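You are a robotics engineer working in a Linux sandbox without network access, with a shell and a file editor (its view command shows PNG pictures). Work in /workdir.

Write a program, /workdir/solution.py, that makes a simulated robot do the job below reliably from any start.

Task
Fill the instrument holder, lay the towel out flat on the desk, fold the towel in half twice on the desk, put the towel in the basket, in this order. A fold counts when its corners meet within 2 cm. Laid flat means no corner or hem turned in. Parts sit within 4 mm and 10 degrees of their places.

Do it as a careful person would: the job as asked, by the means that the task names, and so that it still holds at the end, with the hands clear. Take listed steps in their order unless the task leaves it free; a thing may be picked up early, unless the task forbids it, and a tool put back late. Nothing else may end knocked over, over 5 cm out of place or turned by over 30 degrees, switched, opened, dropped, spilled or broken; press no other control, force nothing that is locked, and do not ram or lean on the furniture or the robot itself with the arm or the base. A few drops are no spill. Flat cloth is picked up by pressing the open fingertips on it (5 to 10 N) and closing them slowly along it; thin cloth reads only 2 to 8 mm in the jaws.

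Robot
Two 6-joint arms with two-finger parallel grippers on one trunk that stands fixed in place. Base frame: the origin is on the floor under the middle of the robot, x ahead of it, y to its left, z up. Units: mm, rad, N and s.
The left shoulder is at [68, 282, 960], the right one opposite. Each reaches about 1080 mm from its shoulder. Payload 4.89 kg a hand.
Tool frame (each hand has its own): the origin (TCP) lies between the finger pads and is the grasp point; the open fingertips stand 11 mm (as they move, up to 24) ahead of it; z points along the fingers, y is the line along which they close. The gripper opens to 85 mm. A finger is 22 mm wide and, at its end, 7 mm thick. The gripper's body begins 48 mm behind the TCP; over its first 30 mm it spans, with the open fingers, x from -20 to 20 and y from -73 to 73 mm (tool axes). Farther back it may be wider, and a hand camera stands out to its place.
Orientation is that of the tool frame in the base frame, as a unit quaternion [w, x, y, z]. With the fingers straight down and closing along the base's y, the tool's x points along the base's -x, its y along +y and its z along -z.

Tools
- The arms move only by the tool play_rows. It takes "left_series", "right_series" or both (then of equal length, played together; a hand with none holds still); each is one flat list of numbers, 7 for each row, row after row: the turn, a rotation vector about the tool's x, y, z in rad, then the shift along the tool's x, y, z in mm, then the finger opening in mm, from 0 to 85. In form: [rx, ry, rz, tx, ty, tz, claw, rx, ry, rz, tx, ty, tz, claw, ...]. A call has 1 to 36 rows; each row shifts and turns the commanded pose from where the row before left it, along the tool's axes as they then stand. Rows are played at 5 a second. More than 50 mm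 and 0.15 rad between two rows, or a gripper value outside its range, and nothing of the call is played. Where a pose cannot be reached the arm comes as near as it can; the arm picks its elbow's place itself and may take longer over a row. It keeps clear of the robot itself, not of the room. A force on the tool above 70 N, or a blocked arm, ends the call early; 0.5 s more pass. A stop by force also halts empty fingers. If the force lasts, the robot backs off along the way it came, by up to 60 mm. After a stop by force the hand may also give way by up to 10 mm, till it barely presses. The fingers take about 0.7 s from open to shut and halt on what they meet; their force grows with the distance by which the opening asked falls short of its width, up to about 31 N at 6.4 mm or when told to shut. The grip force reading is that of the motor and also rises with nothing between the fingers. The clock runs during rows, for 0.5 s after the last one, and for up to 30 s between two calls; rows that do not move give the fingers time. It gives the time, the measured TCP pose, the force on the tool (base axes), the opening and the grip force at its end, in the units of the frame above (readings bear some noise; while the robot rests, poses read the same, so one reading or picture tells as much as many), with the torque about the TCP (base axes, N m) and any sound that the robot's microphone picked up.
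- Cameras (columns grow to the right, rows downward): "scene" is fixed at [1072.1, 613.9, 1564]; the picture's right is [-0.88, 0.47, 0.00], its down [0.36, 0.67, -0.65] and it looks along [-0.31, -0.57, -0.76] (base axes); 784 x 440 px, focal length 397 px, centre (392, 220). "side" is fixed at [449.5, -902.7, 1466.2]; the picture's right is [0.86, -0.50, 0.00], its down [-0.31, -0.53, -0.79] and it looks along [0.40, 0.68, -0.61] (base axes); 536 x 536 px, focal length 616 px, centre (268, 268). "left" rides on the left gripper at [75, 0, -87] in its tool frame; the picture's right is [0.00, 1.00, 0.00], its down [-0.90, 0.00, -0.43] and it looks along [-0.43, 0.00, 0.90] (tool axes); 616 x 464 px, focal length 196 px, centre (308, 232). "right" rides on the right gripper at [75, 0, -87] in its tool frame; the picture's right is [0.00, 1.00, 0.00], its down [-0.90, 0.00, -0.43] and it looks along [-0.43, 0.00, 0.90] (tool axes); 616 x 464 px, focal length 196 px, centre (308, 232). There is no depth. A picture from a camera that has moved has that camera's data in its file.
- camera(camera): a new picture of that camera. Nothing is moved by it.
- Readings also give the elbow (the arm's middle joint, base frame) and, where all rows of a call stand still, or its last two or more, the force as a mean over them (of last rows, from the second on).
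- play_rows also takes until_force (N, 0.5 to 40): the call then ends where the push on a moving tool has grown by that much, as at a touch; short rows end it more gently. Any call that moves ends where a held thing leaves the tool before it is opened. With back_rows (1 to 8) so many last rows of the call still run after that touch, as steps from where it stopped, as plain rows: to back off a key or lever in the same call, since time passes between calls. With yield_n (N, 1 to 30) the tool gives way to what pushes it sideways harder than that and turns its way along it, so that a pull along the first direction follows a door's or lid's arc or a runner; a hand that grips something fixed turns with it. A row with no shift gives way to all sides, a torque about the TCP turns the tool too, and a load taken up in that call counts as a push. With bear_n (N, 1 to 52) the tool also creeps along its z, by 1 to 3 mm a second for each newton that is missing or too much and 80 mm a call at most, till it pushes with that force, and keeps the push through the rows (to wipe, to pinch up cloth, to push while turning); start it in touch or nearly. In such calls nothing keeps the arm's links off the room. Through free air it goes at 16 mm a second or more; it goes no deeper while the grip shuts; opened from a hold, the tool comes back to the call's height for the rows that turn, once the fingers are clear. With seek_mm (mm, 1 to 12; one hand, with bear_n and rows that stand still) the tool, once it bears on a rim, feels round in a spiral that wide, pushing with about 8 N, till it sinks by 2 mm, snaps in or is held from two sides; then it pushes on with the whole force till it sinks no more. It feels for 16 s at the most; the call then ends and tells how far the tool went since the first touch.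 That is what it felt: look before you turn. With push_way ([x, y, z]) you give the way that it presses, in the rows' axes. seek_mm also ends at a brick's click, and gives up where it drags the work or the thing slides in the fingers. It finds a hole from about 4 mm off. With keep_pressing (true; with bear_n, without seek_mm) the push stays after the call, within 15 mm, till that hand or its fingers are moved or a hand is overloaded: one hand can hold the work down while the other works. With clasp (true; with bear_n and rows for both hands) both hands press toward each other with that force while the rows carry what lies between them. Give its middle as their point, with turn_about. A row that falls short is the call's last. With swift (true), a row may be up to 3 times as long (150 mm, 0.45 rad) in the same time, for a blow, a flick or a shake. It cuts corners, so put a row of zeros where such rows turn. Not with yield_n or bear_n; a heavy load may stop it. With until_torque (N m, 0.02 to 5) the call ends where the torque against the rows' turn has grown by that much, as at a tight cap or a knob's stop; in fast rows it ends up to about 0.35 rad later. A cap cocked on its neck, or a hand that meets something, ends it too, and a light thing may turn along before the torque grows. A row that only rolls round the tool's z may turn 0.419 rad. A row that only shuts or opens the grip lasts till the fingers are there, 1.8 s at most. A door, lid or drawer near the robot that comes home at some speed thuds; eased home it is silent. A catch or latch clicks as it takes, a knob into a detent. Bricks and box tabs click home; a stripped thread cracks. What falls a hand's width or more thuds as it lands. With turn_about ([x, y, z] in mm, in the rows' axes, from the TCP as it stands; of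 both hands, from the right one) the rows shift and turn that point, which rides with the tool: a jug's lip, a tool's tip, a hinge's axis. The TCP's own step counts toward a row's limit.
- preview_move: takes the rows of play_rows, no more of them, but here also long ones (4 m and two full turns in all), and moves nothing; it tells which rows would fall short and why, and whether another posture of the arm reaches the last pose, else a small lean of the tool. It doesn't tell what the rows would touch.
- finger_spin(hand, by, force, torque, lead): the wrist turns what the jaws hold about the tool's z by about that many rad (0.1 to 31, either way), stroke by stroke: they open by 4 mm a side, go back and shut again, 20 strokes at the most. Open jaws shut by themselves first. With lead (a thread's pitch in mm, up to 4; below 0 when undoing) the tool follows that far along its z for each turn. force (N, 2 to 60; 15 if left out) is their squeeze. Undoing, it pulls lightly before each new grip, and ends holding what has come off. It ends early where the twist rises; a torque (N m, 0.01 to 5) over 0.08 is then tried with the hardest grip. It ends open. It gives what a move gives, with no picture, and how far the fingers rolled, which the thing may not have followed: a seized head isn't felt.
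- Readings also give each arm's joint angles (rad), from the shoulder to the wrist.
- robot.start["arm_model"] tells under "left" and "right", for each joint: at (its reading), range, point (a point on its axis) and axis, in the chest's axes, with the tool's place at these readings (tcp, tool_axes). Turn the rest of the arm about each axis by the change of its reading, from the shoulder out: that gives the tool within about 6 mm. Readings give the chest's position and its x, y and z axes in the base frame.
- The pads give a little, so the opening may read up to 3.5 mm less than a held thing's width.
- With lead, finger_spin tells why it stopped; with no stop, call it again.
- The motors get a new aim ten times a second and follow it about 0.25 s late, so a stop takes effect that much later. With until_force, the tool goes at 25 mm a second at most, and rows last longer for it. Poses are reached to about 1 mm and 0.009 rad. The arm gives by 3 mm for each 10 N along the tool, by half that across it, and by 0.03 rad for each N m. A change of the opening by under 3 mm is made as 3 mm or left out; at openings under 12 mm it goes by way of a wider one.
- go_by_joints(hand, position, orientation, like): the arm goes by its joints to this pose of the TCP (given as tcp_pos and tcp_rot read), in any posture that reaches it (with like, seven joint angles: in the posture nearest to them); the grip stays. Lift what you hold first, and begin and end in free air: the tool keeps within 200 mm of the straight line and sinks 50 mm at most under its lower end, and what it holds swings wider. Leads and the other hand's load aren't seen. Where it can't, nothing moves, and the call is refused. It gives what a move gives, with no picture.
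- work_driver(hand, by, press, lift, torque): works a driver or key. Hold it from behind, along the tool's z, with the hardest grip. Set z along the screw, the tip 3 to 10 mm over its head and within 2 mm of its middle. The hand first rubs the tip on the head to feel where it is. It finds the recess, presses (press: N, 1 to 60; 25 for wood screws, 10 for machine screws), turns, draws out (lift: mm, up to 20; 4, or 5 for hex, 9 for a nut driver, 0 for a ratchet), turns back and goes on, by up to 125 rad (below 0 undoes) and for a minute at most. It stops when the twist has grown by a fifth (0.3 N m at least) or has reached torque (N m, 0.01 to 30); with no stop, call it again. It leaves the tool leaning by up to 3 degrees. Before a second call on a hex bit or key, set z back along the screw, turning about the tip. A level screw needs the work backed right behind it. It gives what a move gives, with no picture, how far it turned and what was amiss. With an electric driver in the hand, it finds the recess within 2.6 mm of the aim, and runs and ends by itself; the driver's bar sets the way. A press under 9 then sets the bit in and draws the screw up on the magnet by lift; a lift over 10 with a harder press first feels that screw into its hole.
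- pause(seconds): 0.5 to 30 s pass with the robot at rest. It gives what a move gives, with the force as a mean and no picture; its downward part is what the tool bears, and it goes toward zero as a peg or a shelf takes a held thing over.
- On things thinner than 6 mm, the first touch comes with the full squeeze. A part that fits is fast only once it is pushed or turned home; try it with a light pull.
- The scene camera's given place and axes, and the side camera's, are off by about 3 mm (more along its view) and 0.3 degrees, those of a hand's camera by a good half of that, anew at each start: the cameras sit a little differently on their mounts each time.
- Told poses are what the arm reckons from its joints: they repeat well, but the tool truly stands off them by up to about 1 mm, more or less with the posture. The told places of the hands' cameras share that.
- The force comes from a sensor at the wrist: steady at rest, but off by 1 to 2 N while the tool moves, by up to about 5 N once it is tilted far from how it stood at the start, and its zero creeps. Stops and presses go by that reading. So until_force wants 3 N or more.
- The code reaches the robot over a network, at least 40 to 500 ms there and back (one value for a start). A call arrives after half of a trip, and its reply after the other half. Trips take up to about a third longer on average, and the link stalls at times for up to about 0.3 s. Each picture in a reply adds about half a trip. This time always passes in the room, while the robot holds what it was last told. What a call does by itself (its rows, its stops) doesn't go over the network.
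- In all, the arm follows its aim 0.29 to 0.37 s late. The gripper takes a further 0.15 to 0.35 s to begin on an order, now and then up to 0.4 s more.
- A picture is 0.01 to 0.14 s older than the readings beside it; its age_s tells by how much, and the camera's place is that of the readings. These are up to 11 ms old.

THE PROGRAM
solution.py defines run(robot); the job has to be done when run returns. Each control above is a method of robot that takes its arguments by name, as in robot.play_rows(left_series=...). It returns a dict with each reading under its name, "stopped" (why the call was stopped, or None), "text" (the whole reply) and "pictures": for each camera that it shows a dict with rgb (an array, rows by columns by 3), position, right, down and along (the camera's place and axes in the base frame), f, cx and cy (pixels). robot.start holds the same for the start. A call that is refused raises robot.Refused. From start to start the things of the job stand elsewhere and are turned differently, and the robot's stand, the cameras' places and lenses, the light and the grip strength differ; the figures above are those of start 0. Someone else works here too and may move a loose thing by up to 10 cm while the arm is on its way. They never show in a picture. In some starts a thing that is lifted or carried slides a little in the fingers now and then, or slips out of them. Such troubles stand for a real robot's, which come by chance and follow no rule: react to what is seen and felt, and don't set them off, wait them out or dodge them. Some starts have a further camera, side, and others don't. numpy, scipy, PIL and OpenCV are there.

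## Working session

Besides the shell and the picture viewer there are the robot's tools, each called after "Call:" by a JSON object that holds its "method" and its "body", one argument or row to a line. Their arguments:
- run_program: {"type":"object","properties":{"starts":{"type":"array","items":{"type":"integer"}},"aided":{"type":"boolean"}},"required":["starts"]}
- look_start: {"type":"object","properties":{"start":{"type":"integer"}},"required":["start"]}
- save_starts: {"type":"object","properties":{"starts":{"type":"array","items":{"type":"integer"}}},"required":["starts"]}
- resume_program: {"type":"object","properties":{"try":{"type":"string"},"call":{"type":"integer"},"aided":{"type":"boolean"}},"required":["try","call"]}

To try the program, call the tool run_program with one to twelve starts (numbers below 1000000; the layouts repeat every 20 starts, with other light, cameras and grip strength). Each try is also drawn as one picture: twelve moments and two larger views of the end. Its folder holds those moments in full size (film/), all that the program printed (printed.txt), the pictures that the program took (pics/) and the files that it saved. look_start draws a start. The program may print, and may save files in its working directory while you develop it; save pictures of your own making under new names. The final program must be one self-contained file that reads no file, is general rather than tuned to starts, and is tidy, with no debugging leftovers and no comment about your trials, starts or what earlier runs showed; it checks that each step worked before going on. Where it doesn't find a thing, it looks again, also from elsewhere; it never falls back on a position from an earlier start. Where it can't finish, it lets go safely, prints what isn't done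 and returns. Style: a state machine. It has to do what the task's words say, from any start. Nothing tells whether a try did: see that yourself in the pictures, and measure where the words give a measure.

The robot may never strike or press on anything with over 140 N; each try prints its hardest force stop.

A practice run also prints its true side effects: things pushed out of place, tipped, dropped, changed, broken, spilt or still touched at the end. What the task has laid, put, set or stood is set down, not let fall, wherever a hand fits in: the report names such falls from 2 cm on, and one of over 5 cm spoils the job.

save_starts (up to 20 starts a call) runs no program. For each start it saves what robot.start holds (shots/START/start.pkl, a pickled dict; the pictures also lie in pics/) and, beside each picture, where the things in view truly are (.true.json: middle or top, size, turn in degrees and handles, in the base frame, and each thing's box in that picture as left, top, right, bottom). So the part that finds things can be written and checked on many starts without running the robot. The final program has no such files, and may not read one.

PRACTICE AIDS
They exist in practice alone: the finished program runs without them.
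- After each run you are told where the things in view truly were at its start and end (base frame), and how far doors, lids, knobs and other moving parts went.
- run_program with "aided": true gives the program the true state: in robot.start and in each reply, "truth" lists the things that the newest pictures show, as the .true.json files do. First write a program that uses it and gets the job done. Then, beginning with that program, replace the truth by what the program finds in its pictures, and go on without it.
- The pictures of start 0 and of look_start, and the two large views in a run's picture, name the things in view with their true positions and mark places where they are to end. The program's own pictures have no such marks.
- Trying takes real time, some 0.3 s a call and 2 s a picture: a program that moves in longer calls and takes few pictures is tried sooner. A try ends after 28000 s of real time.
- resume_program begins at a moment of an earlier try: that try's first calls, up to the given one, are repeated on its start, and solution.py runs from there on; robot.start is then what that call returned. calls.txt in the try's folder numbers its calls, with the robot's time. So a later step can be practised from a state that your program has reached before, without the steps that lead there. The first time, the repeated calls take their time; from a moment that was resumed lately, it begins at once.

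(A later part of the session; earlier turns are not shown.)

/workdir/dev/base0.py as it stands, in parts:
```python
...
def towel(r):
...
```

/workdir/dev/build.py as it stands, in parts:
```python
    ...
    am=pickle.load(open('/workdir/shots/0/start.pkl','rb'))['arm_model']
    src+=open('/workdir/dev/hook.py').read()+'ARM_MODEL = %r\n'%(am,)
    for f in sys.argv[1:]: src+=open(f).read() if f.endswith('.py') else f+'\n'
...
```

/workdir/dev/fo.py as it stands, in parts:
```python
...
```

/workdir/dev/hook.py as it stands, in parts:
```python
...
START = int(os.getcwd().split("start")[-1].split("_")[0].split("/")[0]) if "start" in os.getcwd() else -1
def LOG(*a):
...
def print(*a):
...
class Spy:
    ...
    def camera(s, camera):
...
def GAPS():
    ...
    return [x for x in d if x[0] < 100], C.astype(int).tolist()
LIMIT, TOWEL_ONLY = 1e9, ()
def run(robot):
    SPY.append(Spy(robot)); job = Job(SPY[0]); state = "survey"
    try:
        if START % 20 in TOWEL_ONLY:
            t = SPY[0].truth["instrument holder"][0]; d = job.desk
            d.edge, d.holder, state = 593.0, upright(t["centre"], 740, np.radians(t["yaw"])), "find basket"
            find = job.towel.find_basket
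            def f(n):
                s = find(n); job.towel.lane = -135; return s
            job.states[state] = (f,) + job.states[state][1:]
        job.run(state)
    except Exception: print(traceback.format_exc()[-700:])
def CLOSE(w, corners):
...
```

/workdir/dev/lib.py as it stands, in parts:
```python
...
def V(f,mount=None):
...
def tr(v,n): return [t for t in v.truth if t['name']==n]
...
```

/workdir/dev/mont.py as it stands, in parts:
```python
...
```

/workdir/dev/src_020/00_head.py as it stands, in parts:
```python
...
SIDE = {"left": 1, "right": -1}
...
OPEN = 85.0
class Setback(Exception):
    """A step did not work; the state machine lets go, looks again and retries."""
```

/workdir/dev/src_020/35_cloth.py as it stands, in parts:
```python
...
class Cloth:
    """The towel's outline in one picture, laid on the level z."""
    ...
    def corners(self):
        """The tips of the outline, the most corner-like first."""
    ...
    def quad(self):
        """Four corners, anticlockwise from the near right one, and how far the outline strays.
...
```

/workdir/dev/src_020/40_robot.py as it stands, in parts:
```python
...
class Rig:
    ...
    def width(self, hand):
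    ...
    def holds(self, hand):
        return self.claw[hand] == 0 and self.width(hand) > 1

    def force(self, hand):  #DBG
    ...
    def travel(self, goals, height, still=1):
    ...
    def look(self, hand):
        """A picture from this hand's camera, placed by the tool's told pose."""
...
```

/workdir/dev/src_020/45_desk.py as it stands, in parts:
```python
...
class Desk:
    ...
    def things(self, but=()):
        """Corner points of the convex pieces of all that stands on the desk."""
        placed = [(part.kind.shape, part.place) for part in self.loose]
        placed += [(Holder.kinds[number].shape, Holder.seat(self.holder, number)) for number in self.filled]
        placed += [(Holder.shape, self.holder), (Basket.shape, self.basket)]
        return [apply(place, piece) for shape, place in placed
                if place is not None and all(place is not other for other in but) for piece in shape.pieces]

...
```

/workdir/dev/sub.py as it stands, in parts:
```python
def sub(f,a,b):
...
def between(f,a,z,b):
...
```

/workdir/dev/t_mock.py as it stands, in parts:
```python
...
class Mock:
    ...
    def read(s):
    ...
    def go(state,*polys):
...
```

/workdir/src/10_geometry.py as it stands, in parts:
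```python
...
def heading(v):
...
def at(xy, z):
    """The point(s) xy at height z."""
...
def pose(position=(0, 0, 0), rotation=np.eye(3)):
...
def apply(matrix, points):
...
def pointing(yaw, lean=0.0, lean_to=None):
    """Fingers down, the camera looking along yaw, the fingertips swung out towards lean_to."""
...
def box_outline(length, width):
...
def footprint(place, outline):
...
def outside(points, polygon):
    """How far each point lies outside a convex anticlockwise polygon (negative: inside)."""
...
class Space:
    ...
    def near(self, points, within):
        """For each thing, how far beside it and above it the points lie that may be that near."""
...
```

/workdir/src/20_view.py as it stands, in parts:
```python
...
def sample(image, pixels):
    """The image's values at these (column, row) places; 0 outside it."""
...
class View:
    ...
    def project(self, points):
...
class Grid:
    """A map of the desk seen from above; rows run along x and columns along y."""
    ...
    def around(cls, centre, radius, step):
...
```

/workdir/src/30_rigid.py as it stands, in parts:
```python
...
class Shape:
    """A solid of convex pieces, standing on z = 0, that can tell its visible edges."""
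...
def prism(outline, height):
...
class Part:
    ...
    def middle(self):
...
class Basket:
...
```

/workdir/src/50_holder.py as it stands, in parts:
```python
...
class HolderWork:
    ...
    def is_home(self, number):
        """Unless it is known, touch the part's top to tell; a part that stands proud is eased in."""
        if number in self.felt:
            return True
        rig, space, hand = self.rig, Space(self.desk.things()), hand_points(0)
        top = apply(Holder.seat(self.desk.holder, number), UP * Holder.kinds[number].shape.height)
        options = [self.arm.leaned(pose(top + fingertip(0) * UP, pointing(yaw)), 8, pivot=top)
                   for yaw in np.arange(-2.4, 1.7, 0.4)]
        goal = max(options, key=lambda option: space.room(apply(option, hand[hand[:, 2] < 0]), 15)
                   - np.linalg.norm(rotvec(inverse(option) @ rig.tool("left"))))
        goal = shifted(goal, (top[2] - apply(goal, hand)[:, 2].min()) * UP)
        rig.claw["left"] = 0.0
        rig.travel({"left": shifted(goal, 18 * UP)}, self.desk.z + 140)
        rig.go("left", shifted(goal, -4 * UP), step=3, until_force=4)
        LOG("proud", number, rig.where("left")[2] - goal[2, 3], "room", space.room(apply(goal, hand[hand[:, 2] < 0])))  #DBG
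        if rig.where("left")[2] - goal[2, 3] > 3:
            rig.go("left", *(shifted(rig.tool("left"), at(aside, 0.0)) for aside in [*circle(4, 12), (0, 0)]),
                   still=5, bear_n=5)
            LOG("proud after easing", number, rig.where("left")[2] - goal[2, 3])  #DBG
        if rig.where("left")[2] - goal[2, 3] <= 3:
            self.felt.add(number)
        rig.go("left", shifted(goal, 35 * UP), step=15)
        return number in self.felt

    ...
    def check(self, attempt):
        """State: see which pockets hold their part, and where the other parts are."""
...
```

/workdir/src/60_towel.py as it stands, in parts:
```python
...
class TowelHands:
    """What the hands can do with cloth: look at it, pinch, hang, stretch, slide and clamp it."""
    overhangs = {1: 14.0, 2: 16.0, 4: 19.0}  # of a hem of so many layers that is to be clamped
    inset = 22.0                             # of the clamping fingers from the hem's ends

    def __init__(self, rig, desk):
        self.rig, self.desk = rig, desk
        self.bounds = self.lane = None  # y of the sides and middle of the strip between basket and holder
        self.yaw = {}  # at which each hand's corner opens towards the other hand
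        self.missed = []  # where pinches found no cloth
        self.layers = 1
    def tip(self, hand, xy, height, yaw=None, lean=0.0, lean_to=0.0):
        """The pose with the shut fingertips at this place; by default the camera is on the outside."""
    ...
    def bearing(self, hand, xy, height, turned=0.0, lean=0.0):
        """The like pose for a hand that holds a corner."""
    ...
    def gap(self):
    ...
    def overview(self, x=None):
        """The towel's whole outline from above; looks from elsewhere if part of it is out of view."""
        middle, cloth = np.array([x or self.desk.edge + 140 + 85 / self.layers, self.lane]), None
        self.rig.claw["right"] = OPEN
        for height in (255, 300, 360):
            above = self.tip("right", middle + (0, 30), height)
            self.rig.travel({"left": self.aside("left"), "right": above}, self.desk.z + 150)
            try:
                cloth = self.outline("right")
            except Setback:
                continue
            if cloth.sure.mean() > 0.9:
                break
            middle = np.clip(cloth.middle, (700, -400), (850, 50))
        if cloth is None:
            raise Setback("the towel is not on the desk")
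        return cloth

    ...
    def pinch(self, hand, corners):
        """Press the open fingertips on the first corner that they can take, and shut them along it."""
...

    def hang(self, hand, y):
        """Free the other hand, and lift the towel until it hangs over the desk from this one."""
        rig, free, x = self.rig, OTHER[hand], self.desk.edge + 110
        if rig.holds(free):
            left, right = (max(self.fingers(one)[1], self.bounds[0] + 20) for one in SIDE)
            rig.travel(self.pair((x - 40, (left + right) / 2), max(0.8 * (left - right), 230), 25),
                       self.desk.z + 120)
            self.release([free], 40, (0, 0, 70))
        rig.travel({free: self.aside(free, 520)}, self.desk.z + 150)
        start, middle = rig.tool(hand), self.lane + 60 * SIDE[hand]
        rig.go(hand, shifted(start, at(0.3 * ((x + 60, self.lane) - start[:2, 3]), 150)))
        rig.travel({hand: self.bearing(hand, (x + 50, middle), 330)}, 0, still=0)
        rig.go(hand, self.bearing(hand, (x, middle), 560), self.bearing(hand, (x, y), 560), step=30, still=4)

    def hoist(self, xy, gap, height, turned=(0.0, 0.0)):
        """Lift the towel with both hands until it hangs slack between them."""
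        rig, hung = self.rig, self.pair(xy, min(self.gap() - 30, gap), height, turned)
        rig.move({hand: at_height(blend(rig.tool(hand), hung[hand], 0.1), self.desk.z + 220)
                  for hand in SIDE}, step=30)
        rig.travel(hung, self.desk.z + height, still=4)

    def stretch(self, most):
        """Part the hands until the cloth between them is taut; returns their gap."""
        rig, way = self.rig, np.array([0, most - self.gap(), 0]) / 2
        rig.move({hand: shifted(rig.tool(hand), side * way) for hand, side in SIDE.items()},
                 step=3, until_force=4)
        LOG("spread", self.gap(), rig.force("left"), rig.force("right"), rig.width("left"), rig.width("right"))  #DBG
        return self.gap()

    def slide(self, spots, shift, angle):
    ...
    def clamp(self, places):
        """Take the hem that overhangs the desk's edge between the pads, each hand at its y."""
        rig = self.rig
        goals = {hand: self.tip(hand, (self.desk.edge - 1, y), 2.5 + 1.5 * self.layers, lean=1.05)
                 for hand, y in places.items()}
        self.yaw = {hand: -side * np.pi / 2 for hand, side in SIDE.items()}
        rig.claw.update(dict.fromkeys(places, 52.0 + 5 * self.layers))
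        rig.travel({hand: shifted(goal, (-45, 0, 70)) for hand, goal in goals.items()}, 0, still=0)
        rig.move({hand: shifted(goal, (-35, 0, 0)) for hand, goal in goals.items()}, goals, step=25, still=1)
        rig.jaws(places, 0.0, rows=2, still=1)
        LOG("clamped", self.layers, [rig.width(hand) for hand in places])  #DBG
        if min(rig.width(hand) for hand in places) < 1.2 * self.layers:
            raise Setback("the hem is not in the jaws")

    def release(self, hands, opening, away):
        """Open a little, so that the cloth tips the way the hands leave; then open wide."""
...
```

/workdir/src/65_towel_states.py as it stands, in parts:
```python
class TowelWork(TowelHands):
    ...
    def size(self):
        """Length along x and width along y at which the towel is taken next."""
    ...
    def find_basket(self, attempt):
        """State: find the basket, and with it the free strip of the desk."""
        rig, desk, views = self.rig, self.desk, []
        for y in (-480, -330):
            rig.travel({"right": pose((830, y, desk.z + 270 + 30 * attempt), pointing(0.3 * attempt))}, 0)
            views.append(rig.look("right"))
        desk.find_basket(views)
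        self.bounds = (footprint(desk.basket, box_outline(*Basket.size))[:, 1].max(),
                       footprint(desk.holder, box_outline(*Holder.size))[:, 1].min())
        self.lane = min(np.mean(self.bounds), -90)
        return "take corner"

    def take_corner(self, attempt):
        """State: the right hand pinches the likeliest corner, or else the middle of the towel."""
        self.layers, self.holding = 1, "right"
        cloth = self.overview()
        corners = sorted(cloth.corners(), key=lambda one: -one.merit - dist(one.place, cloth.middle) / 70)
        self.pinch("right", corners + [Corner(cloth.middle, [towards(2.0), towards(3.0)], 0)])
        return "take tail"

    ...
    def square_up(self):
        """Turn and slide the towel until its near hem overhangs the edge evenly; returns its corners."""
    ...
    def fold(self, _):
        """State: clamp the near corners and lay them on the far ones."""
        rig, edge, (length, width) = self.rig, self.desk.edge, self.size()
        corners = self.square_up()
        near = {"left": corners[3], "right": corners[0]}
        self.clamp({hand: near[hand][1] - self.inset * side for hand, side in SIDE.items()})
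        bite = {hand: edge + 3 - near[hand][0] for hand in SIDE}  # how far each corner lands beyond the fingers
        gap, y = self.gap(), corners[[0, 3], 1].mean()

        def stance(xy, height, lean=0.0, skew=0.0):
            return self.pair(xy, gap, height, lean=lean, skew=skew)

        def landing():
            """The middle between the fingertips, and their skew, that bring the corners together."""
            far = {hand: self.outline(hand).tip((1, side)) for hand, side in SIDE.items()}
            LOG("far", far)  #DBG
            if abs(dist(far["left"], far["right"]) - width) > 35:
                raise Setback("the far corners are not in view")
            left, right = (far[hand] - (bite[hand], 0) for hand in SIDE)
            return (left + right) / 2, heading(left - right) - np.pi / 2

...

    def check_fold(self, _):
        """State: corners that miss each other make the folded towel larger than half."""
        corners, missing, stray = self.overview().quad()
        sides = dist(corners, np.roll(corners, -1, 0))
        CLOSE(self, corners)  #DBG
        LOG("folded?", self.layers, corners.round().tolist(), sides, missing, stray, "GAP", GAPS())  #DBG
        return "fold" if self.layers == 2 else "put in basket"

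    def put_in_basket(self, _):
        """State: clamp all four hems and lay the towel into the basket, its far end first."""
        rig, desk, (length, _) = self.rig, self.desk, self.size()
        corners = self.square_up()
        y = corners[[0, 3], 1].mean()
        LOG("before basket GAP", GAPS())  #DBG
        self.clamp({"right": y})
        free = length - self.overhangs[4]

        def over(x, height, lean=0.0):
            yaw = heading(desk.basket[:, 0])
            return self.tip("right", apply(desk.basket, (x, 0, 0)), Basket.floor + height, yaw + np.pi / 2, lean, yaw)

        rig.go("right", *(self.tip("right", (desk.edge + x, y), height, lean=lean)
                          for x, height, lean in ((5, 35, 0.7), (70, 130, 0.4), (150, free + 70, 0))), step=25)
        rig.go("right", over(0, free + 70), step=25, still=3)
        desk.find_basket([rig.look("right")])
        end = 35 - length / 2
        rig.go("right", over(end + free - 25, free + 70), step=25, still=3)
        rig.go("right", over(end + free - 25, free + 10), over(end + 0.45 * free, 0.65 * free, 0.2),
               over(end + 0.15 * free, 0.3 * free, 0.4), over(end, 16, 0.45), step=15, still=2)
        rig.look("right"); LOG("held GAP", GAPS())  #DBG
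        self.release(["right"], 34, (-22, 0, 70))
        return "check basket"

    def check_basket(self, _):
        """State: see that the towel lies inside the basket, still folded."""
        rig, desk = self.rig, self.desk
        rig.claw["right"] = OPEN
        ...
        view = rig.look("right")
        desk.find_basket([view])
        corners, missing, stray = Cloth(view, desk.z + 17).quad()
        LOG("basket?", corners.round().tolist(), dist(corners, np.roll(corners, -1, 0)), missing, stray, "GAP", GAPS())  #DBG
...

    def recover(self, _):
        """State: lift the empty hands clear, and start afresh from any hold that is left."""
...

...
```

```bash
cd /workdir; cat > dev/ed.py <<'E'
exec(open('/workdir/dev/sub.py').read())
sub('src/40_robot.py','self.width(hand) > 1\n','self.width(hand) > 1.8\n')
T='src/60_towel.py'; S='src/65_towel_states.py'
sub(T,'{1: 14.0, 2: 16.0, 4: 19.0}','{1: 14.0, 2: 19.0, 4: 19.0}')
sub(T,'''    def hang(self, hand, y):''','''    def keeps(self, *hands):
        for hand in hands:
            if not self.rig.holds(hand):
                raise Setback("the towel slipped out of the %s hand" % hand)

    def hang(self, hand, y):''')
sub(T,'''                       self.desk.z + 120)
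            self.release([free], 40, (0, 0, 70))''','''                       self.desk.z + 120)
            self.keeps(hand)
            self.release([free], 40, (0, 0, 70))''')
sub(T,'''self.bearing(hand, (x, y), 560), step=30, still=4)
''','''self.bearing(hand, (x, y), 560), step=30, still=4)
        self.keeps(hand)
''')
sub(T,'''                  for hand in SIDE}, step=30)
        rig.travel(hung''','''                  for hand in SIDE}, step=30)
        self.keeps(*SIDE)
        rig.travel(hung''')
sub(T,'''rig.width("left"), rig.width("right"))  #DBG
        return self.gap()''','''rig.width("left"), rig.width("right"))  #DBG
        self.keeps(*SIDE)
        return self.gap()''')
sub(S,'''            rig.travel({"right": pose((830, y, desk.z + 270 + 30 * attempt), pointing(0.3 * attempt))}, 0)''',
'''            rig.travel({"right": pose((830, y, desk.z + height), pointing(yaw))}, 0)''')
sub(S,'''        rig, desk, views = self.rig, self.desk, []
''','''        rig, desk, views = self.rig, self.desk, []
        height, yaw = ((270, 0.0), (300, 0.3), (340, -0.4))[attempt % 3]
        rig.claw["right"] = OPEN
''')
sub(S,'''"""State: the right hand pinches the likeliest corner, or else the middle of the towel."""''','''"""State: the right hand pinches a likely corner, another at each attempt, or else the middle."""''')
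sub(S,'''        self.pinch("right", corners + [Corner''','''        corners = corners[attempt % 3:] + corners[:attempt % 3]
        self.pinch("right", corners + [Corner''')
sub(S,'''        bite = {hand: edge + 3 - near[hand][0] for hand in SIDE}  # how far each corner lands beyond the fingers
''','''        # A corner lands beyond the fingers by what they took of it.  The second fold draws the outer
        # layer back against the inner one, and both folds allow for that.
        lead = (-3, -6) if self.layers == 1 else (1, 0)
        bite = {hand: np.subtract((edge - near[hand][0], 0), lead) for hand in SIDE}
''')
sub(S,'far[hand] - (bite[hand], 0) for','far[hand] - bite[hand] for')
between(S,'''        """State: clamp all four hems''','''    def check_basket''','''        """State: clamp all four corners at once and lay the towel into the basket, its far end first."""
        rig, desk, (length, width) = self.rig, self.desk, self.size()
        inset = 30
        inset = (28, 40)[START % 2]  #DBG
        y = self.square_up()[3, 1] - inset
        LOG("before basket GAP", GAPS())  #DBG
        self.clamp({"right": y})
        free, end, side = length - self.overhangs[4], 35 - length / 2, width / 2 - inset

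        def over(x, y, height, lean=0.0):
            yaw = heading(desk.basket[:, 0])
            return self.tip("right", apply(desk.basket, (x, y, 0)), Basket.floor + height, yaw + np.pi / 2, lean, yaw)

        rig.go("right", *(self.tip("right", (desk.edge + x, y), height, lean=lean)
                          for x, height, lean in ((5, 35, 0.7), (70, 130, 0.4), (150, free + 90, 0))), step=25)
        rig.go("right", over(0, 0, free + 90), step=25, still=3)
        self.keeps("right")
        desk.find_basket([rig.look("right")])
        rig.go("right", over(end + free - 25, 0, free + 90), step=25, still=3)
        PEEK(self)  #DBG
        rig.go("right", over(end + free - 25, 0, free + 10), over(end + 0.45 * free, 0.3 * side, 0.65 * free, 0.2),
               over(end + 0.15 * free, 0.6 * side, 0.3 * free, 0.4), over(end, side, 16, 0.45), step=15, still=2)
        rig.look("right"); LOG("held GAP", GAPS())  #DBG
        self.release(["right"], 34, (-22, 0, 70))
        return "check basket"

''')
sub(S,'''        CLOSE(self, corners)  #DBG
''','')
sub('src/50_holder.py','goal[2, 3] > 3:','goal[2, 3] > 3.5:')
sub('src/50_holder.py','goal[2, 3] <= 3:','goal[2, 3] <= 3.5:')
E
python3 dev/ed.py; cat >> dev/hook.py <<'E'
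def PEEK(w):
    w.rig.robot.camera(camera="scene"); LOG("peek")
E
cat dev/t_mock.py; grep -n "keeps\|holds" src/*.py
```

```text
exec(open('/workdir/dev/lib.py').read())
S=pickle.load(open('/workdir/shots/0/start.pkl','rb'))
GAPS=lambda:None
class Mock:
    class Refused(Exception): pass
    def __init__(s):
        s.start=S; s.T={}; s.w=dict.fromkeys(SIDE,85.); s.t=0; s.poly=None; s.lean={h:0 for h in SIDE}; s.arms={h:Arm(S,h) for h in SIDE}; s.roll={h:0 for h in SIDE}; s.near=1e9
        for h in SIDE:
            w,x,y,z=S[h+'_tcp_rot']; s.T[h]=pose(S[h+'_tcp_pos'],Rotation.from_quat([x,y,z,w]).as_matrix())
    def read(s):
        r={'stopped':None,'clock':s.t}
        for h in SIDE:
            x,y,z,w=Rotation.from_matrix(s.T[h][:3,:3]).as_quat(); r.update({h+'_tcp_rot':[w,x,y,z],h+'_tcp_pos':s.T[h][:3,3].copy(),h+'_grip_width':s.w[h],h+'_force':[0,0,0]})
        return r
    def pause(s,seconds): return s.read()
    def play_rows(s,**k):
        R={h:np.reshape(k[h+'_series'],(-1,7)) for h in SIDE if h+'_series' in k}
        for i in range(len(next(iter(R.values())))):
            s.t+=.2
            for h in R:
                r=R[h][i]; assert np.linalg.norm(r[:3])<.15 and np.linalg.norm(r[3:6])<50,r
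                s.T[h]=s.T[h]@pose(r[3:6],turn(r[:3])); s.w[h]=max(r[6],5)+.1; assert 0<=r[6]<=85
                s.lean[h]=max(s.lean[h],np.arccos(min(1,-s.T[h][2,2]))); s.roll[h]=max(s.roll[h],abs(s.arms[h].posture(s.T[h])[1]))
            a,b=(apply(s.T[h],hand_points(s.w[h])[::3]) for h in SIDE); s.near=min(s.near,np.linalg.norm(a[:,None]-b,axis=2).min())
        s.t+=.8; return s.read()
    def camera(s,camera):
        T=s.T[camera]; p=dict(position=apply(T,[75,0,-87]),right=T[:3,:3]@[0,1,0],down=T[:3,:3]@unit([-.9,0,-.43]),along=T[:3,:3]@unit([-.43,0,.9]),f=196,cx=308,cy=232,rgb=np.zeros((464,616,3),np.uint8)+np.uint8([150,115,70]))
        poly=s.poly.pop(0) if len(s.poly)>1 else s.poly[0]
        cv2.fillPoly(p['rgb'],[View(p).project(at(along_outline(np.array(poly,float),10)[0],744)).clip(-5000,5000).astype(np.int32)],(140,45,55)); return {'pictures':{camera:p}}
def rect(x0,x1,y0,y1,a=0):
    P=np.array([[x0,y0],[x1,y0],[x1,y1],[x0,y1]],float); return (P-P.mean(0))@turn(UP*a)[:2,:2].T+P.mean(0)
for yh,yb in ((1,-365),(200,-315)):
    m=Mock(); J=Job(m); w=J.towel; d=J.desk; d.edge=594.; d.holder=upright((880,yh+101),740,0); d.basket=upright((790,yb-105),740,0); d.find_basket=lambda v:None
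    FLAPS=lambda *a:None; LOG=lambda *a:None
    def go(state,*polys):
        m.poly=list(polys) or [rect(700,900,-250,-100)]; t=m.t; m.lean={h:0 for h in SIDE}; m.roll=dict(m.lean); m.near=1e9
        try: n=J.states[state][0](0) if state in J.states else J.give_up('x')
        except Setback as e: n='SETBACK %s'%e
        print(state,'->',n,'%.0f s'%(m.t-t),'lean',np.array([*m.lean.values()]),'roll',np.array([*m.roll.values()]),'near %.0f'%m.near)
    go('find basket'); L=w.lane; go('take corner',rect(700,900,-250,-100,.3)); go('take tail',[(700,90),(630,0),(640,-200),(760,-200),(770,0)])
    for t in (0,):
        CLOSE=lambda *a:0; w.yaw['right']=np.pi/2; go('lay diagonal'); yl=w.fingers('left')[1]
        go('take neighbour',[(760,yl),(660,yl-230),(990,yl-470)])
        go('lay flat')
    go('check flat',rect(570,990,L-149,L+149,.05),rect(598,1048,L-149,L+149))
    go('turn over',rect(598,1048,L-149,L+149),rect(579,1024,L-149,L+149))
    go('fold',rect(598,1048,L-149,L+149),rect(579,1024,L-149,L+149),rect(650,880,L-149,L+149))
    go('check fold',rect(655,880,L-149,L+149))
    go('fold',rect(655,880,L-149,L+149),rect(610,908,L-112,L+112,.1),rect(577,872,L-112,L+112),rect(700,850,L-112,L+112))
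    go('put in basket',rect(700,850,L-112,L+112),rect(640,865,L-75,L+75,.1),rect(574,799,L-75,L+75))
    go('check basket',rect(680,905,yb-180,yb-30)); w.rig.claw.update(left=0,right=0); go('give up'); go('recover towel')
    m.t=0; d.filled={0,1,2,3,4,5}; J.holder.is_home(1); print('home',m.t)
src/40_robot.py:23:    def holds(self, hand):
src/50_holder.py:209:        """State: set down what the hand holds, and lift the hand clear."""
src/50_holder.py:213:        if rig.holds("left"):
src/60_towel.py:22:        """The like pose for a hand that holds a corner."""
src/60_towel.py:97:        self.missed = [] if rig.holds(hand) else self.missed + [goal[:3, 3]]
src/60_towel.py:101:    def keeps(self, *hands):
src/60_towel.py:103:            if not self.rig.holds(hand):
src/60_towel.py:109:        if rig.holds(free):
src/60_towel.py:113:            self.keeps(hand)
src/60_towel.py:120:        self.keeps(hand)
src/60_towel.py:127:        self.keeps(*SIDE)
src/60_towel.py:136:        self.keeps(*SIDE)
src/65_towel_states.py:6:        self.holding = "right"  # the hand that keeps its corner while the other takes a new one
src/65_towel_states.py:215:        self.keeps("right")
src/65_towel_states.py:240:            if rig.holds(hand):
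src/65_towel_states.py:244:        return "take tail" if rig.holds(self.holding) else "find basket"
src/65_towel_states.py:247:        """Set the towel down on the desk if a hand holds it."""
```

```bash
cd /workdir; sed -i 's/^GAPS=lambda:None/GAPS=lambda:None; START=0; PEEK=lambda *a:0/' dev/t_mock.py; python3 dev/t_mock.py | tail -16; python3 dev/fo.py runs/020_* | cut -c1-150; python3 dev/pics.py '^(folded\?)' 8 1.6 620,-330,960,40 runs/020_* runs/021_start4[138]
```

```text
take corner -> take tail 13 s lean [0. 0.] roll [1.51 2.57] near 176
take tail -> lay diagonal 29 s lean [0.  0.6] roll [1.76 2.56] near 144
lay diagonal -> take neighbour 25 s lean [0.   0.12] roll [1.4 1.7] near 201
take neighbour -> lay flat 13 s lean [0.  0.1] roll [0.   1.58] near 96
lay flat -> check flat 23 s lean [0.48 0.26] roll [1.39 0.73] near 81
check flat -> fold 17 s lean [0.58 0.36] roll [1.51 1.56] near 137
turn over -> check flat 43 s lean [1.05 1.05] roll [1.51 1.54] near 69
fold -> check fold 35 s lean [1.05 1.05] roll [1.51 1.54] near 99
check fold -> fold 3 s lean [0. 0.] roll [1.51 1.5 ] near 99
fold -> check fold 49 s lean [1.05 1.05] roll [2.08 2.29] near 24
put in basket -> check basket 58 s lean [0.2  1.05] roll [2.02 2.23] near 24
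check basket -> done 2 s lean [0.   0.45] roll [0.   1.73] near 457
Gave up at 'x'. Not done: fill the holder; lay the towel flat and fold it twice; put the towel in the basket.
give up -> None 24 s lean [0.  0.2] roll [1.76 1.67] near 280
recover towel -> find basket 6 s lean [0. 0.] roll [1.76 1.32] near 347
home 7.000000000000002
t23 s s s x[570 567] w[4.0, 4.3] F G59,63 [253 288 256 304]
     s59,63 s59,60 s58,61 s58,61 x[572 566] w[3.2, 6.5] F G61,63 [146 252 142 254]
     s61,63 s62,62 s58,59 x[628 573 574] w[7.2]
t28 
t35 
t36 
t37 s s s x[568 575] w[4.3, 3.2] F G47 [111 528   7 477]
     s47 s65 s44 s s91 s s fold: the towel does not slide into place
t39 s s x[583 585] w[2.5, 2.5] F G6,6 [230 298 227 308]
     s6,6 s5,5 s4,5 x[583 581] w[3.9, 3.9]
t40 s s s x[577 574] w[2.4, 2.8]
t41 
t42 
t44 s s s s x[565 573] w[4.4, 2.4] F G47 [112 377 204 482]
     s47 s44 s s s101 s s fold: the towel does not slide into place
t45 
t47 
```

View /workdir/v/a.png

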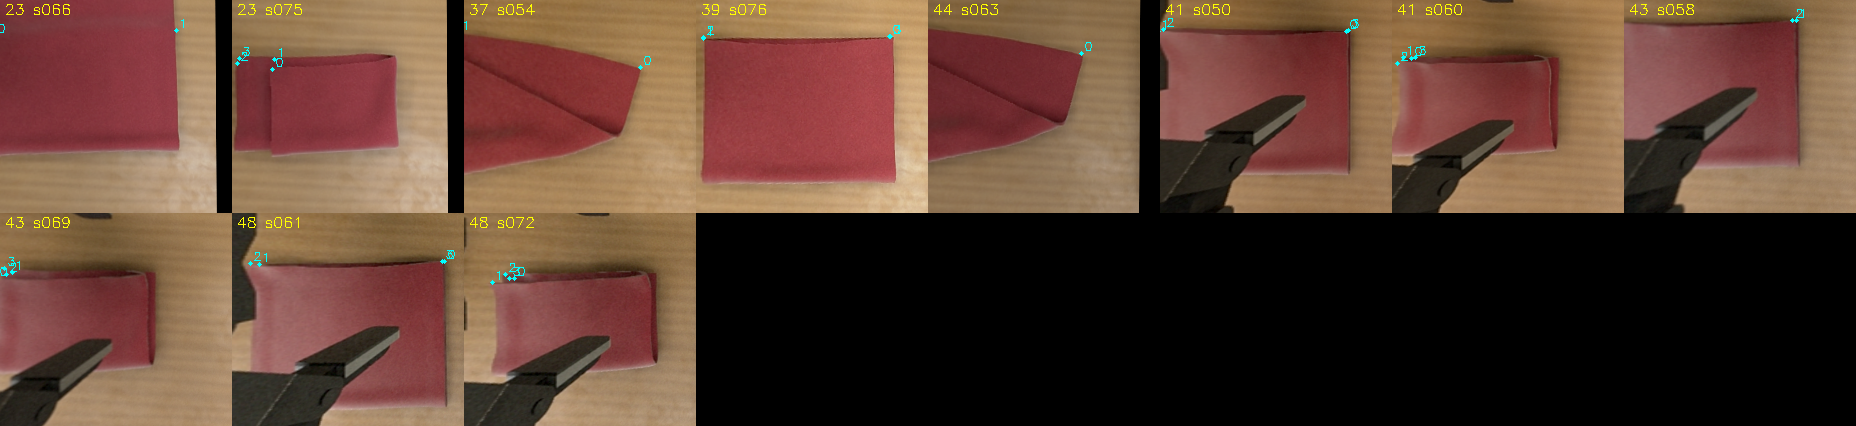

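```bash
cd /workdir; cat > dev/t_seam.py <<'E'
exec(open('/workdir/dev/lib.py').read())
import re
for d in sys.argv[1:]:
    snaps=[]; out=[]
    for l in open(d+'/log.txt'):
        m=re.search(r'snap (\S+)',l)
        if m: snaps.append(m.group(1))
        if l.startswith('close'): snaps.pop()
        if l.startswith(('folded?','basket?')):
            lay=2 if l.startswith('folded? 2') else 4
            v=V(f'{d}/{snaps[-1]}.pkl'); c=Cloth(v,741+3*lay+4*l.startswith('bas'))
            C,miss,stray=c.quad()
            g=Grid.around(c.middle,220,1.5); L=sample(v.light,v.project(at(g.xy,c.z)))
            s=ndimage.gaussian_gradient_magnitude(L,1.2)/1.5; s2=abs(ndimage.gaussian_filter(L,1.2)-ndimage.gaussian_filter(L,3.5))
            ins=outside(g.xy,C)<-24
            T=np.array(tr(v,'towel')[0]['own_corners']); D=np.linalg.norm(T[:,None,:2]-T[:,:2],axis=2); 
            out.append('%s g%3d s%3d/%3d m%2d st%2d'%(l[0]+str(lay),D[D<120].max(),1e3*s[ins].max(initial=0),1e3*s2[ins].max(initial=0),miss.max(),stray))
    if out: print(d[-3:],' | '.join(out))
E
python3 dev/t_seam.py runs/020_* runs/021_*
```

```text
t23 f2 g 63 s 23/ 45 m 3 st 5 | f4 g 62 s 78/159 m 5 st12
t37 f2 g 47 s 28/150 m27 st170
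t39 f2 g  5 s 28/ 58 m 3 st 1
t44 f2 g 46 s 92/181 m12 st85
t41 f2 g  4 s 23/ 44 m 4 st 3 | f4 g  9 s 15/ 36 m 4 st 3 | b4 g 41 s 28/ 64 m 6 st20
t43 f2 g  4 s 27/ 54 m 3 st 5 | f4 g 15 s 22/ 59 m 7 st 6 | b4 g 41 s 24/ 47 m 6 st20
t48 f2 g  4 s 29/ 71 m 2 st 3 | f4 g 12 s 29/ 83 m 8 st 6 | b4 g 18 s 33/ 68 m 9 st 7
t49 f2 g  4 s 30/ 67 m 3 st 5 | f4 g 11 s 19/ 45 m 5 st 3 | b4 g 43 s 41/101 m 6 st17
t52 f2 g  4 s 35/ 78 m 2 st 2 | f4 g  9 s 32/ 76 m 4 st 4 | b4 g 31 s 29/ 61 m11 st 9
t53 f2 g  3 s 28/ 61 m 2 st 4 | f4 g 11 s 31/ 72 m 4 st 3 | b4 g 52 s 31/ 64 m 7 st38
t54 f2 g  4 s 16/ 39 m 3 st 6 | f4 g 12 s 14/ 34 m 8 st 5 | b4 g 14 s 35/ 73 m13 st 9
t56 f2 g  2 s 23/ 54 m 3 st 3 | f4 g 14 s 20/ 49 m10 st 7 | b4 g 16 s 27/ 58 m 9 st 6
t58 f2 g  5 s 21/ 39 m 3 st 2 | f4 g  8 s 14/ 33 m 4 st 3 | b4 g 14 s 31/ 55 m 6 st 5
t67 f2 g  3 s 24/ 52 m 3 st 3 | f4 g 11 s 23/ 49 m 7 st 5 | b4 g 47 s 30/ 57 m10 st10
```

```bash
cd /workdir; cat > dev/t_box.py <<'E'
exec(open('/workdir/dev/lib.py').read())
import re
for d in sys.argv[1:]:
    snaps=[]; out=[]
    for l in open(d+'/log.txt'):
        m=re.search(r'snap (\S+)',l)
        if m: snaps.append(m.group(1))
        if l.startswith('close'): snaps.pop()
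        if l.startswith(('folded?','basket?')):
            lay=2 if l.startswith('folded? 2') else 4
            v=V(f'{d}/{snaps[-1]}.pkl'); c=Cloth(v,741+3*lay+4*l.startswith('bas'))
            box=sorted(cv2.minAreaRect(np.float32(c.outline))[1])
            g=-1
            if tr(v,'towel'):
                T=np.array(tr(v,'towel')[0]['own_corners']); D=np.linalg.norm(T[:,None,:2]-T[:,:2],axis=2); g=D[D<120].max()
            out.append('%s g%3d %3dx%3d a%.2f'%(l[0]+str(lay),g,*box,c.area*lay/450/298))
    if out: print(d[-3:],' | '.join(out))
E
python3 dev/t_box.py runs/020_* runs/021_*
```

```text
t23 f2 g 63 255x305 a1.11 | f4 g 62 155x256 a1.10
t37 f2 g 47 217x500 a1.07
t39 f2 g  5 231x308 a1.03
t44 f2 g 46 217x517 a1.07
t41 f2 g  4 227x304 a1.00 | f4 g  9 150x236 a1.01 | b4 g 41 151x255 a1.03
t43 f2 g  4 231x304 a1.02 | f4 g 15 153x235 a1.03 | b4 g 41 155x253 a1.05
t48 f2 g  4 230x303 a1.02 | f4 g 12 152x234 a1.02 | b4 g 18 157x234 a1.03
t49 f2 g  4 227x302 a1.00 | f4 g 11 149x235 a0.99 | b4 g 43 152x252 a1.01
t52 f2 g  4 228x303 a1.00 | f4 g  9 150x235 a0.99 | b4 g 31 150x246 a1.02
t53 f2 g  3 227x302 a1.00 | f4 g 11 145x236 a0.98 | b4 g 52 151x259 a1.02
t54 f2 g  4 233x305 a1.02 | f4 g 12 152x236 a1.03 | b4 g 14 157x235 a1.01
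t56 f2 g  2 227x300 a0.99 | f4 g 14 151x234 a0.99 | b4 g 16 153x232 a0.99
t58 f2 g  5 228x303 a1.01 | f4 g  8 148x235 a0.99 | b4 g 14 150x234 a0.99
t67 f2 g  3 229x303 a1.01 | f4 g 11 153x235 a1.03 | b4 g 47 153x240 a1.00
```

```bash
cd /workdir; sed -n 1,135p src/30_rigid.py
```

```text
# ------------------------------------------------------ rigid things: shapes and fitting

def along_outline(outline, spacing, margin=0.0):
    """Evenly spread points of a closed outline, with its direction at each."""
    points, ways = [], []
    for a, b in zip(outline, np.roll(outline, -1, 0)):
        length = np.linalg.norm(b - a)
        count = max(1, int(round(length / spacing)))
        for s in margin + (np.arange(count) + 0.5) / count * (length - 2 * margin):
            points.append(a + s * unit(b - a))
            ways.append(unit(b - a))
    return np.array(points), np.array(ways)


class Shape:
    """A solid of convex pieces, standing on z = 0, that can tell its visible edges."""
    signed = False

    def __init__(self, *pieces, marks=()):
        """Pieces and marks are lists of (outline, height); a mark is a line on the first piece."""
        self.pieces = [np.vstack([at(outline, z) for outline, z in rings]) for rings in pieces]
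        self.hulls = [ConvexHull(piece) for piece in self.pieces]
        self.corners = np.vstack(self.pieces)
        self.height = self.corners[:, 2].max()
        edges = []
        for number, (piece, hull) in enumerate(zip(self.pieces, self.hulls)):
            for face, neighbours in enumerate(hull.neighbors):
                for corner, other in enumerate(neighbours):
                    first, second = hull.equations[[face, other], :3]
                    if face < other and first @ second < 0.9999:
                        a, b = piece[np.delete(hull.simplices[face], corner)]
                        count = max(1, int(np.linalg.norm(b - a) / 3.5))
                        edges += [(a + (k + 0.5) / count * (b - a), unit(b - a), first, second, number)
                                  for k in range(count)]
        faces = self.hulls[0].equations
        for outline, z in marks:
            for point, way in zip(*along_outline(at(outline, z), 3.5)):
                normal = faces[(faces @ np.r_[point, 1]).argmax(), :3]
                edges.append((point, way, normal, normal, 0))
        self.points, self.ways, self.first, self.second, self.piece = map(np.array, zip(*edges))
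        self.sharp = ((self.first * self.second).sum(1) < 0.5) | (self.first == self.second).all(1)

    def edges(self, eye):
        """Points and directions of the edges that are seen from this place."""
        sight = eye - self.points
        first, second = (self.first * sight).sum(1) > 0, (self.second * sight).sum(1) > 0
        seen = (first != second) | (first & self.sharp)
        for number, hull in enumerate(self.hulls if len(self.hulls) > 1 else ()):
            which = np.flatnonzero(seen & (self.piece != number))
            start = self.points[which] @ hull.equations[:, :3].T + hull.equations[:, 3] - 1.5
            rate = sight[which] @ hull.equations[:, :3].T + 1e-9
            enters = np.where(rate < 0, -start / rate, 0).max(1, initial=0)
            leaves = np.where(rate > 0, -start / rate, 1).min(1, initial=1)
            seen[which[enters < leaves]] = False
        return self.points[seen], self.ways[seen]


def lathe(*profile):
    return [(circle(radius), z) for radius, z in profile]


def prism(outline, height):
    return [(outline, 0.0), (outline, height)]


class Kind:
    """A kind of instrument: its shape, its colour at a level, and how the jaws may take it."""

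    def __init__(self, name, shape, colour, level, tip_level, grips, symmetry, toppled=()):
        self.name, self.shape, self.colour = name, shape, colour
        self.tip_level = tip_level  # of the fingertips above the part's foot
        self.grips = grips          # yaw of the hand, shift along the part, width between the jaws
        self.turns = [upright((0, 0), 0, 2 * np.pi * k / symmetry) for k in range(symmetry)]
        # The ways it can rest: pose over the support, level of its outline, symmetry about the vertical.
        self.rests = [(np.eye(4), level, symmetry)] + [(rest, rest[2, 3], 1) for rest in toppled]


ROUND = 24
BLOCK = Kind("tone block", Shape(prism(box_outline(99.7, 37), 35.5)), "pale wood", 36, 19,
             [(0, 0, 38)], 2)
COWBELL = Kind("cowbell", Shape(prism(np.array([[35.5, 15.2], [-35.5, 24.2], [-35.5, -24.2],
                                                [35.5, -15.2]]), 28)), "dark", 28, 16,
               [(np.pi / 2, 0, 72), (-np.pi / 2, 0, 72), (0, 7, 42), (np.pi, 7, 42)], 1)
PIPE = Kind("pitch pipe", Shape(lathe((27, 0), (26.7, 22)), marks=lathe((24, 23))), "grey", 23, 13,
            [(0, 0, 53)], ROUND)
BELL = Kind("hand bell", Shape(lathe((23, 0), (15, 26.5), (9, 35), (5, 37)),
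                               lathe((4, 38), (7.5, 80), (7, 86), (4, 91))), "brass", 6, 62,
            [(0, 0, 15)], ROUND, toppled=[pose((-15, 0, 22), turn([0, 1.76, 0]))])
SHAKER = Kind("tube shaker", Shape(lathe((17.6, 0), (17.8, 68.3)), marks=lathe((18, 10), (18, 59.5))),
              "green", 69, 40, [(0, 0, 36)], ROUND, toppled=[pose((-35, 0, 18), turn([0, np.pi / 2, 0]))])


class Part:
    """An instrument outside its pocket; 'freedom' is how its pose may differ from that seen."""

    def __init__(self, kind, place, freedom, score):
        self.kind, self.place, self.freedom, self.score = kind, place, freedom, score

    @property
    def middle(self):
        return apply(self.place, UP * self.kind.shape.height / 2)


class Holder:
    """The tray: a wooden frame round grey foam with red-floored pockets."""
    signed = True
    size, top, foam, floor = (212, 202), 22.0, 20.0, 6.0
    # In the order of the card: kind, middle and outline of each pocket.
    pockets = [(BLOCK, (-39.8, 61.6), box_outline(102.4, 40.7)),
               (COWBELL, (-53.8, -58.6), box_outline(74.6, 52.7)),
               (PIPE, (55.6, -57.6), circle(28.4)),
               (BELL, (-24.9, 3.1), circle(24.4, 36)),
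               (SHAKER, (65.5, 65.6), circle(19.4, 30)),
               (SHAKER, (65.5, 4.0), circle(19.4, 30))]
    kinds = [kind for kind, _, _ in pockets]
    shape = Shape(prism(box_outline(*size), top))

    def __init__(self, filled=()):
        """The edges of the empty pockets and of the frame, all darker on their left."""
        loops = [along_outline(at(outline + middle, self.foam), 4.0, 2.0 * (len(outline) == 4))
                 for number, (_, middle, outline) in enumerate(self.pockets) if number not in filled]
        loops.append(along_outline(at(box_outline(199, 189), self.top), 7.0, 4.0))
        self.points, self.ways = (np.vstack(rows) for rows in zip(*loops))

    @classmethod
    def seat(cls, holder, number):
        """The pose of a part that sits in this pocket."""
        return holder @ upright(cls.pockets[number][1], cls.floor, 0.0)

    def edges(self, eye):
        return self.points, self.ways


class Basket:
    size, top, floor = (300, 210), 40.0, 4.0
```

```bash
cd /workdir; cat > dev/ed.py <<'E'
exec(open('/workdir/dev/sub.py').read())
T='src/60_towel.py'; S='src/65_towel_states.py'
sub('src/30_rigid.py','''    size, top, floor = (300, 210), 40.0, 4.0
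    shape = Shape(prism(box_outline(*size), top))
''','''    size, top, floor = (300, 210), 40.0, 4.0
    shape = Shape(prism(box_outline(*size), top))
    walls = Shape(prism(box_outline(300, 4) + (0, 103), top), prism(box_outline(4, 210) + (148, 0), top),
                  prism(box_outline(300, 4) - (0, 103), top), prism(box_outline(4, 210) - (148, 0), top))
''')
sub('src/45_desk.py','(Basket.shape, self.basket)','(Basket.walls, self.basket)')
sub(T,'''        for height in (255, 300, 360):''','''        for height, elsewhere in ((255, -300), (300, 150), (360, 0)):''')
sub(T,'''            except Setback:
                continue''','''            except Setback:
                middle[1] = self.lane + elsewhere
                continue''')
sub(T,'(700, -400), (850, 50)','(700, -450), (850, 50)')
sub(T,'< 1.2 * self.layers','< 1.8 * self.layers')
between(S,'''    def check_fold''','''    def put_in_basket''','''    def is_folded(self, cloth):
        """Corners that miss each other make the outline too large; a hem turned in makes it too small."""
        excess = np.sort(cv2.minAreaRect(np.float32(cloth.outline))[1]) - np.sort(self.size())
        LOG("excess", excess, cloth.area / np.prod(self.size()))  #DBG
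        return (excess < (13, 19)).all() and cloth.area > 0.92 * np.prod(self.size())

    def check_fold(self, _):
        """State: see that the corners meet."""
        cloth = self.overview()
        LOG("folded?", self.layers, cloth.quad()[0].round().tolist(), "GAP", GAPS())  #DBG
        if not self.is_folded(cloth):
            raise Setback("the corners do not meet")
        return "fold" if self.layers == 2 else "put in basket"

''')
between(S,'''        corners, missing, stray = Cloth(view, desk.z + 17)''','''    def recover''','''        cloth, rim = Cloth(view, desk.z + 17), footprint(desk.basket, box_outline(*Basket.size))
        LOG("basket?", cloth.quad()[0].round().tolist(), "GAP", GAPS())  #DBG
        if outside(cloth.outline, rim).max() > 0 or not self.is_folded(cloth):
            raise Setback("the towel does not lie folded in the basket")
        return "done"

''')
E
python3 dev/ed.py; python3 - <<'E'
s=open('/workdir/dev/hook.py').read()
s=s.replace("        job.run(state)\n","""        check = job.towel.check_basket
        def g(n):
            global LIMIT
            LIMIT = min(LIMIT, job.rig.reading["clock"] + AFTER); s = check(n)
            if START in FORCE and n == 0: raise Setback("forced")
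            return s
        job.states["check basket"] = (g,) + job.states["check basket"][1:]
        job.run(state)
""").replace("LIMIT, TOWEL_ONLY = 1e9, ()","LIMIT, TOWEL_ONLY, FORCE, AFTER = 1e9, (), (), 1e9")
open('/workdir/dev/hook.py','w').write(s)
E
python3 dev/t_mock.py | tail -9; cd dev; python3 build.py 'LIMIT = 1150; FORCE=(60,62,64); AFTER=70'
```

```text
fold -> check fold 35 s lean [1.05 1.05] roll [1.51 1.54] near 99
check fold -> fold 3 s lean [0. 0.] roll [1.51 1.5 ] near 99
fold -> check fold 49 s lean [1.05 1.05] roll [2.08 2.29] near 24
put in basket -> SETBACK the hem is not in the jaws 37 s lean [0.2  1.05] roll [2.02 2.23] near 24
check basket -> done 3 s lean [0.   1.05] roll [0.   1.67] near 306
Gave up at 'x'. Not done: fill the holder; lay the towel flat and fold it twice; put the towel in the basket.
give up -> None 24 s lean [0.  0.2] roll [1.76 1.67] near 280
recover towel -> find basket 6 s lean [0. 0.] roll [1.76 1.32] near 347
home 7.000000000000002
1888 lines
```

```bash
cd /workdir; sed -i 's/s.w\[h\]=max(r\[6\],5)+.1/s.w[h]=max(r[6],9 if w.layers==4 else 5)+.1/' dev/t_mock.py; python3 dev/t_mock.py | tail -7
```

```text
fold -> check fold 49 s lean [1.05 1.05] roll [2.08 2.29] near 24
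put in basket -> check basket 58 s lean [0.2  1.05] roll [2.02 2.23] near 24
check basket -> done 2 s lean [0.   0.45] roll [0.   1.73] near 457
Gave up at 'x'. Not done: fill the holder; lay the towel flat and fold it twice; put the towel in the basket.
give up -> None 24 s lean [0.  0.2] roll [1.76 1.67] near 280
recover towel -> find basket 6 s lean [0. 0.] roll [1.76 1.32] near 347
home 7.000000000000002
```

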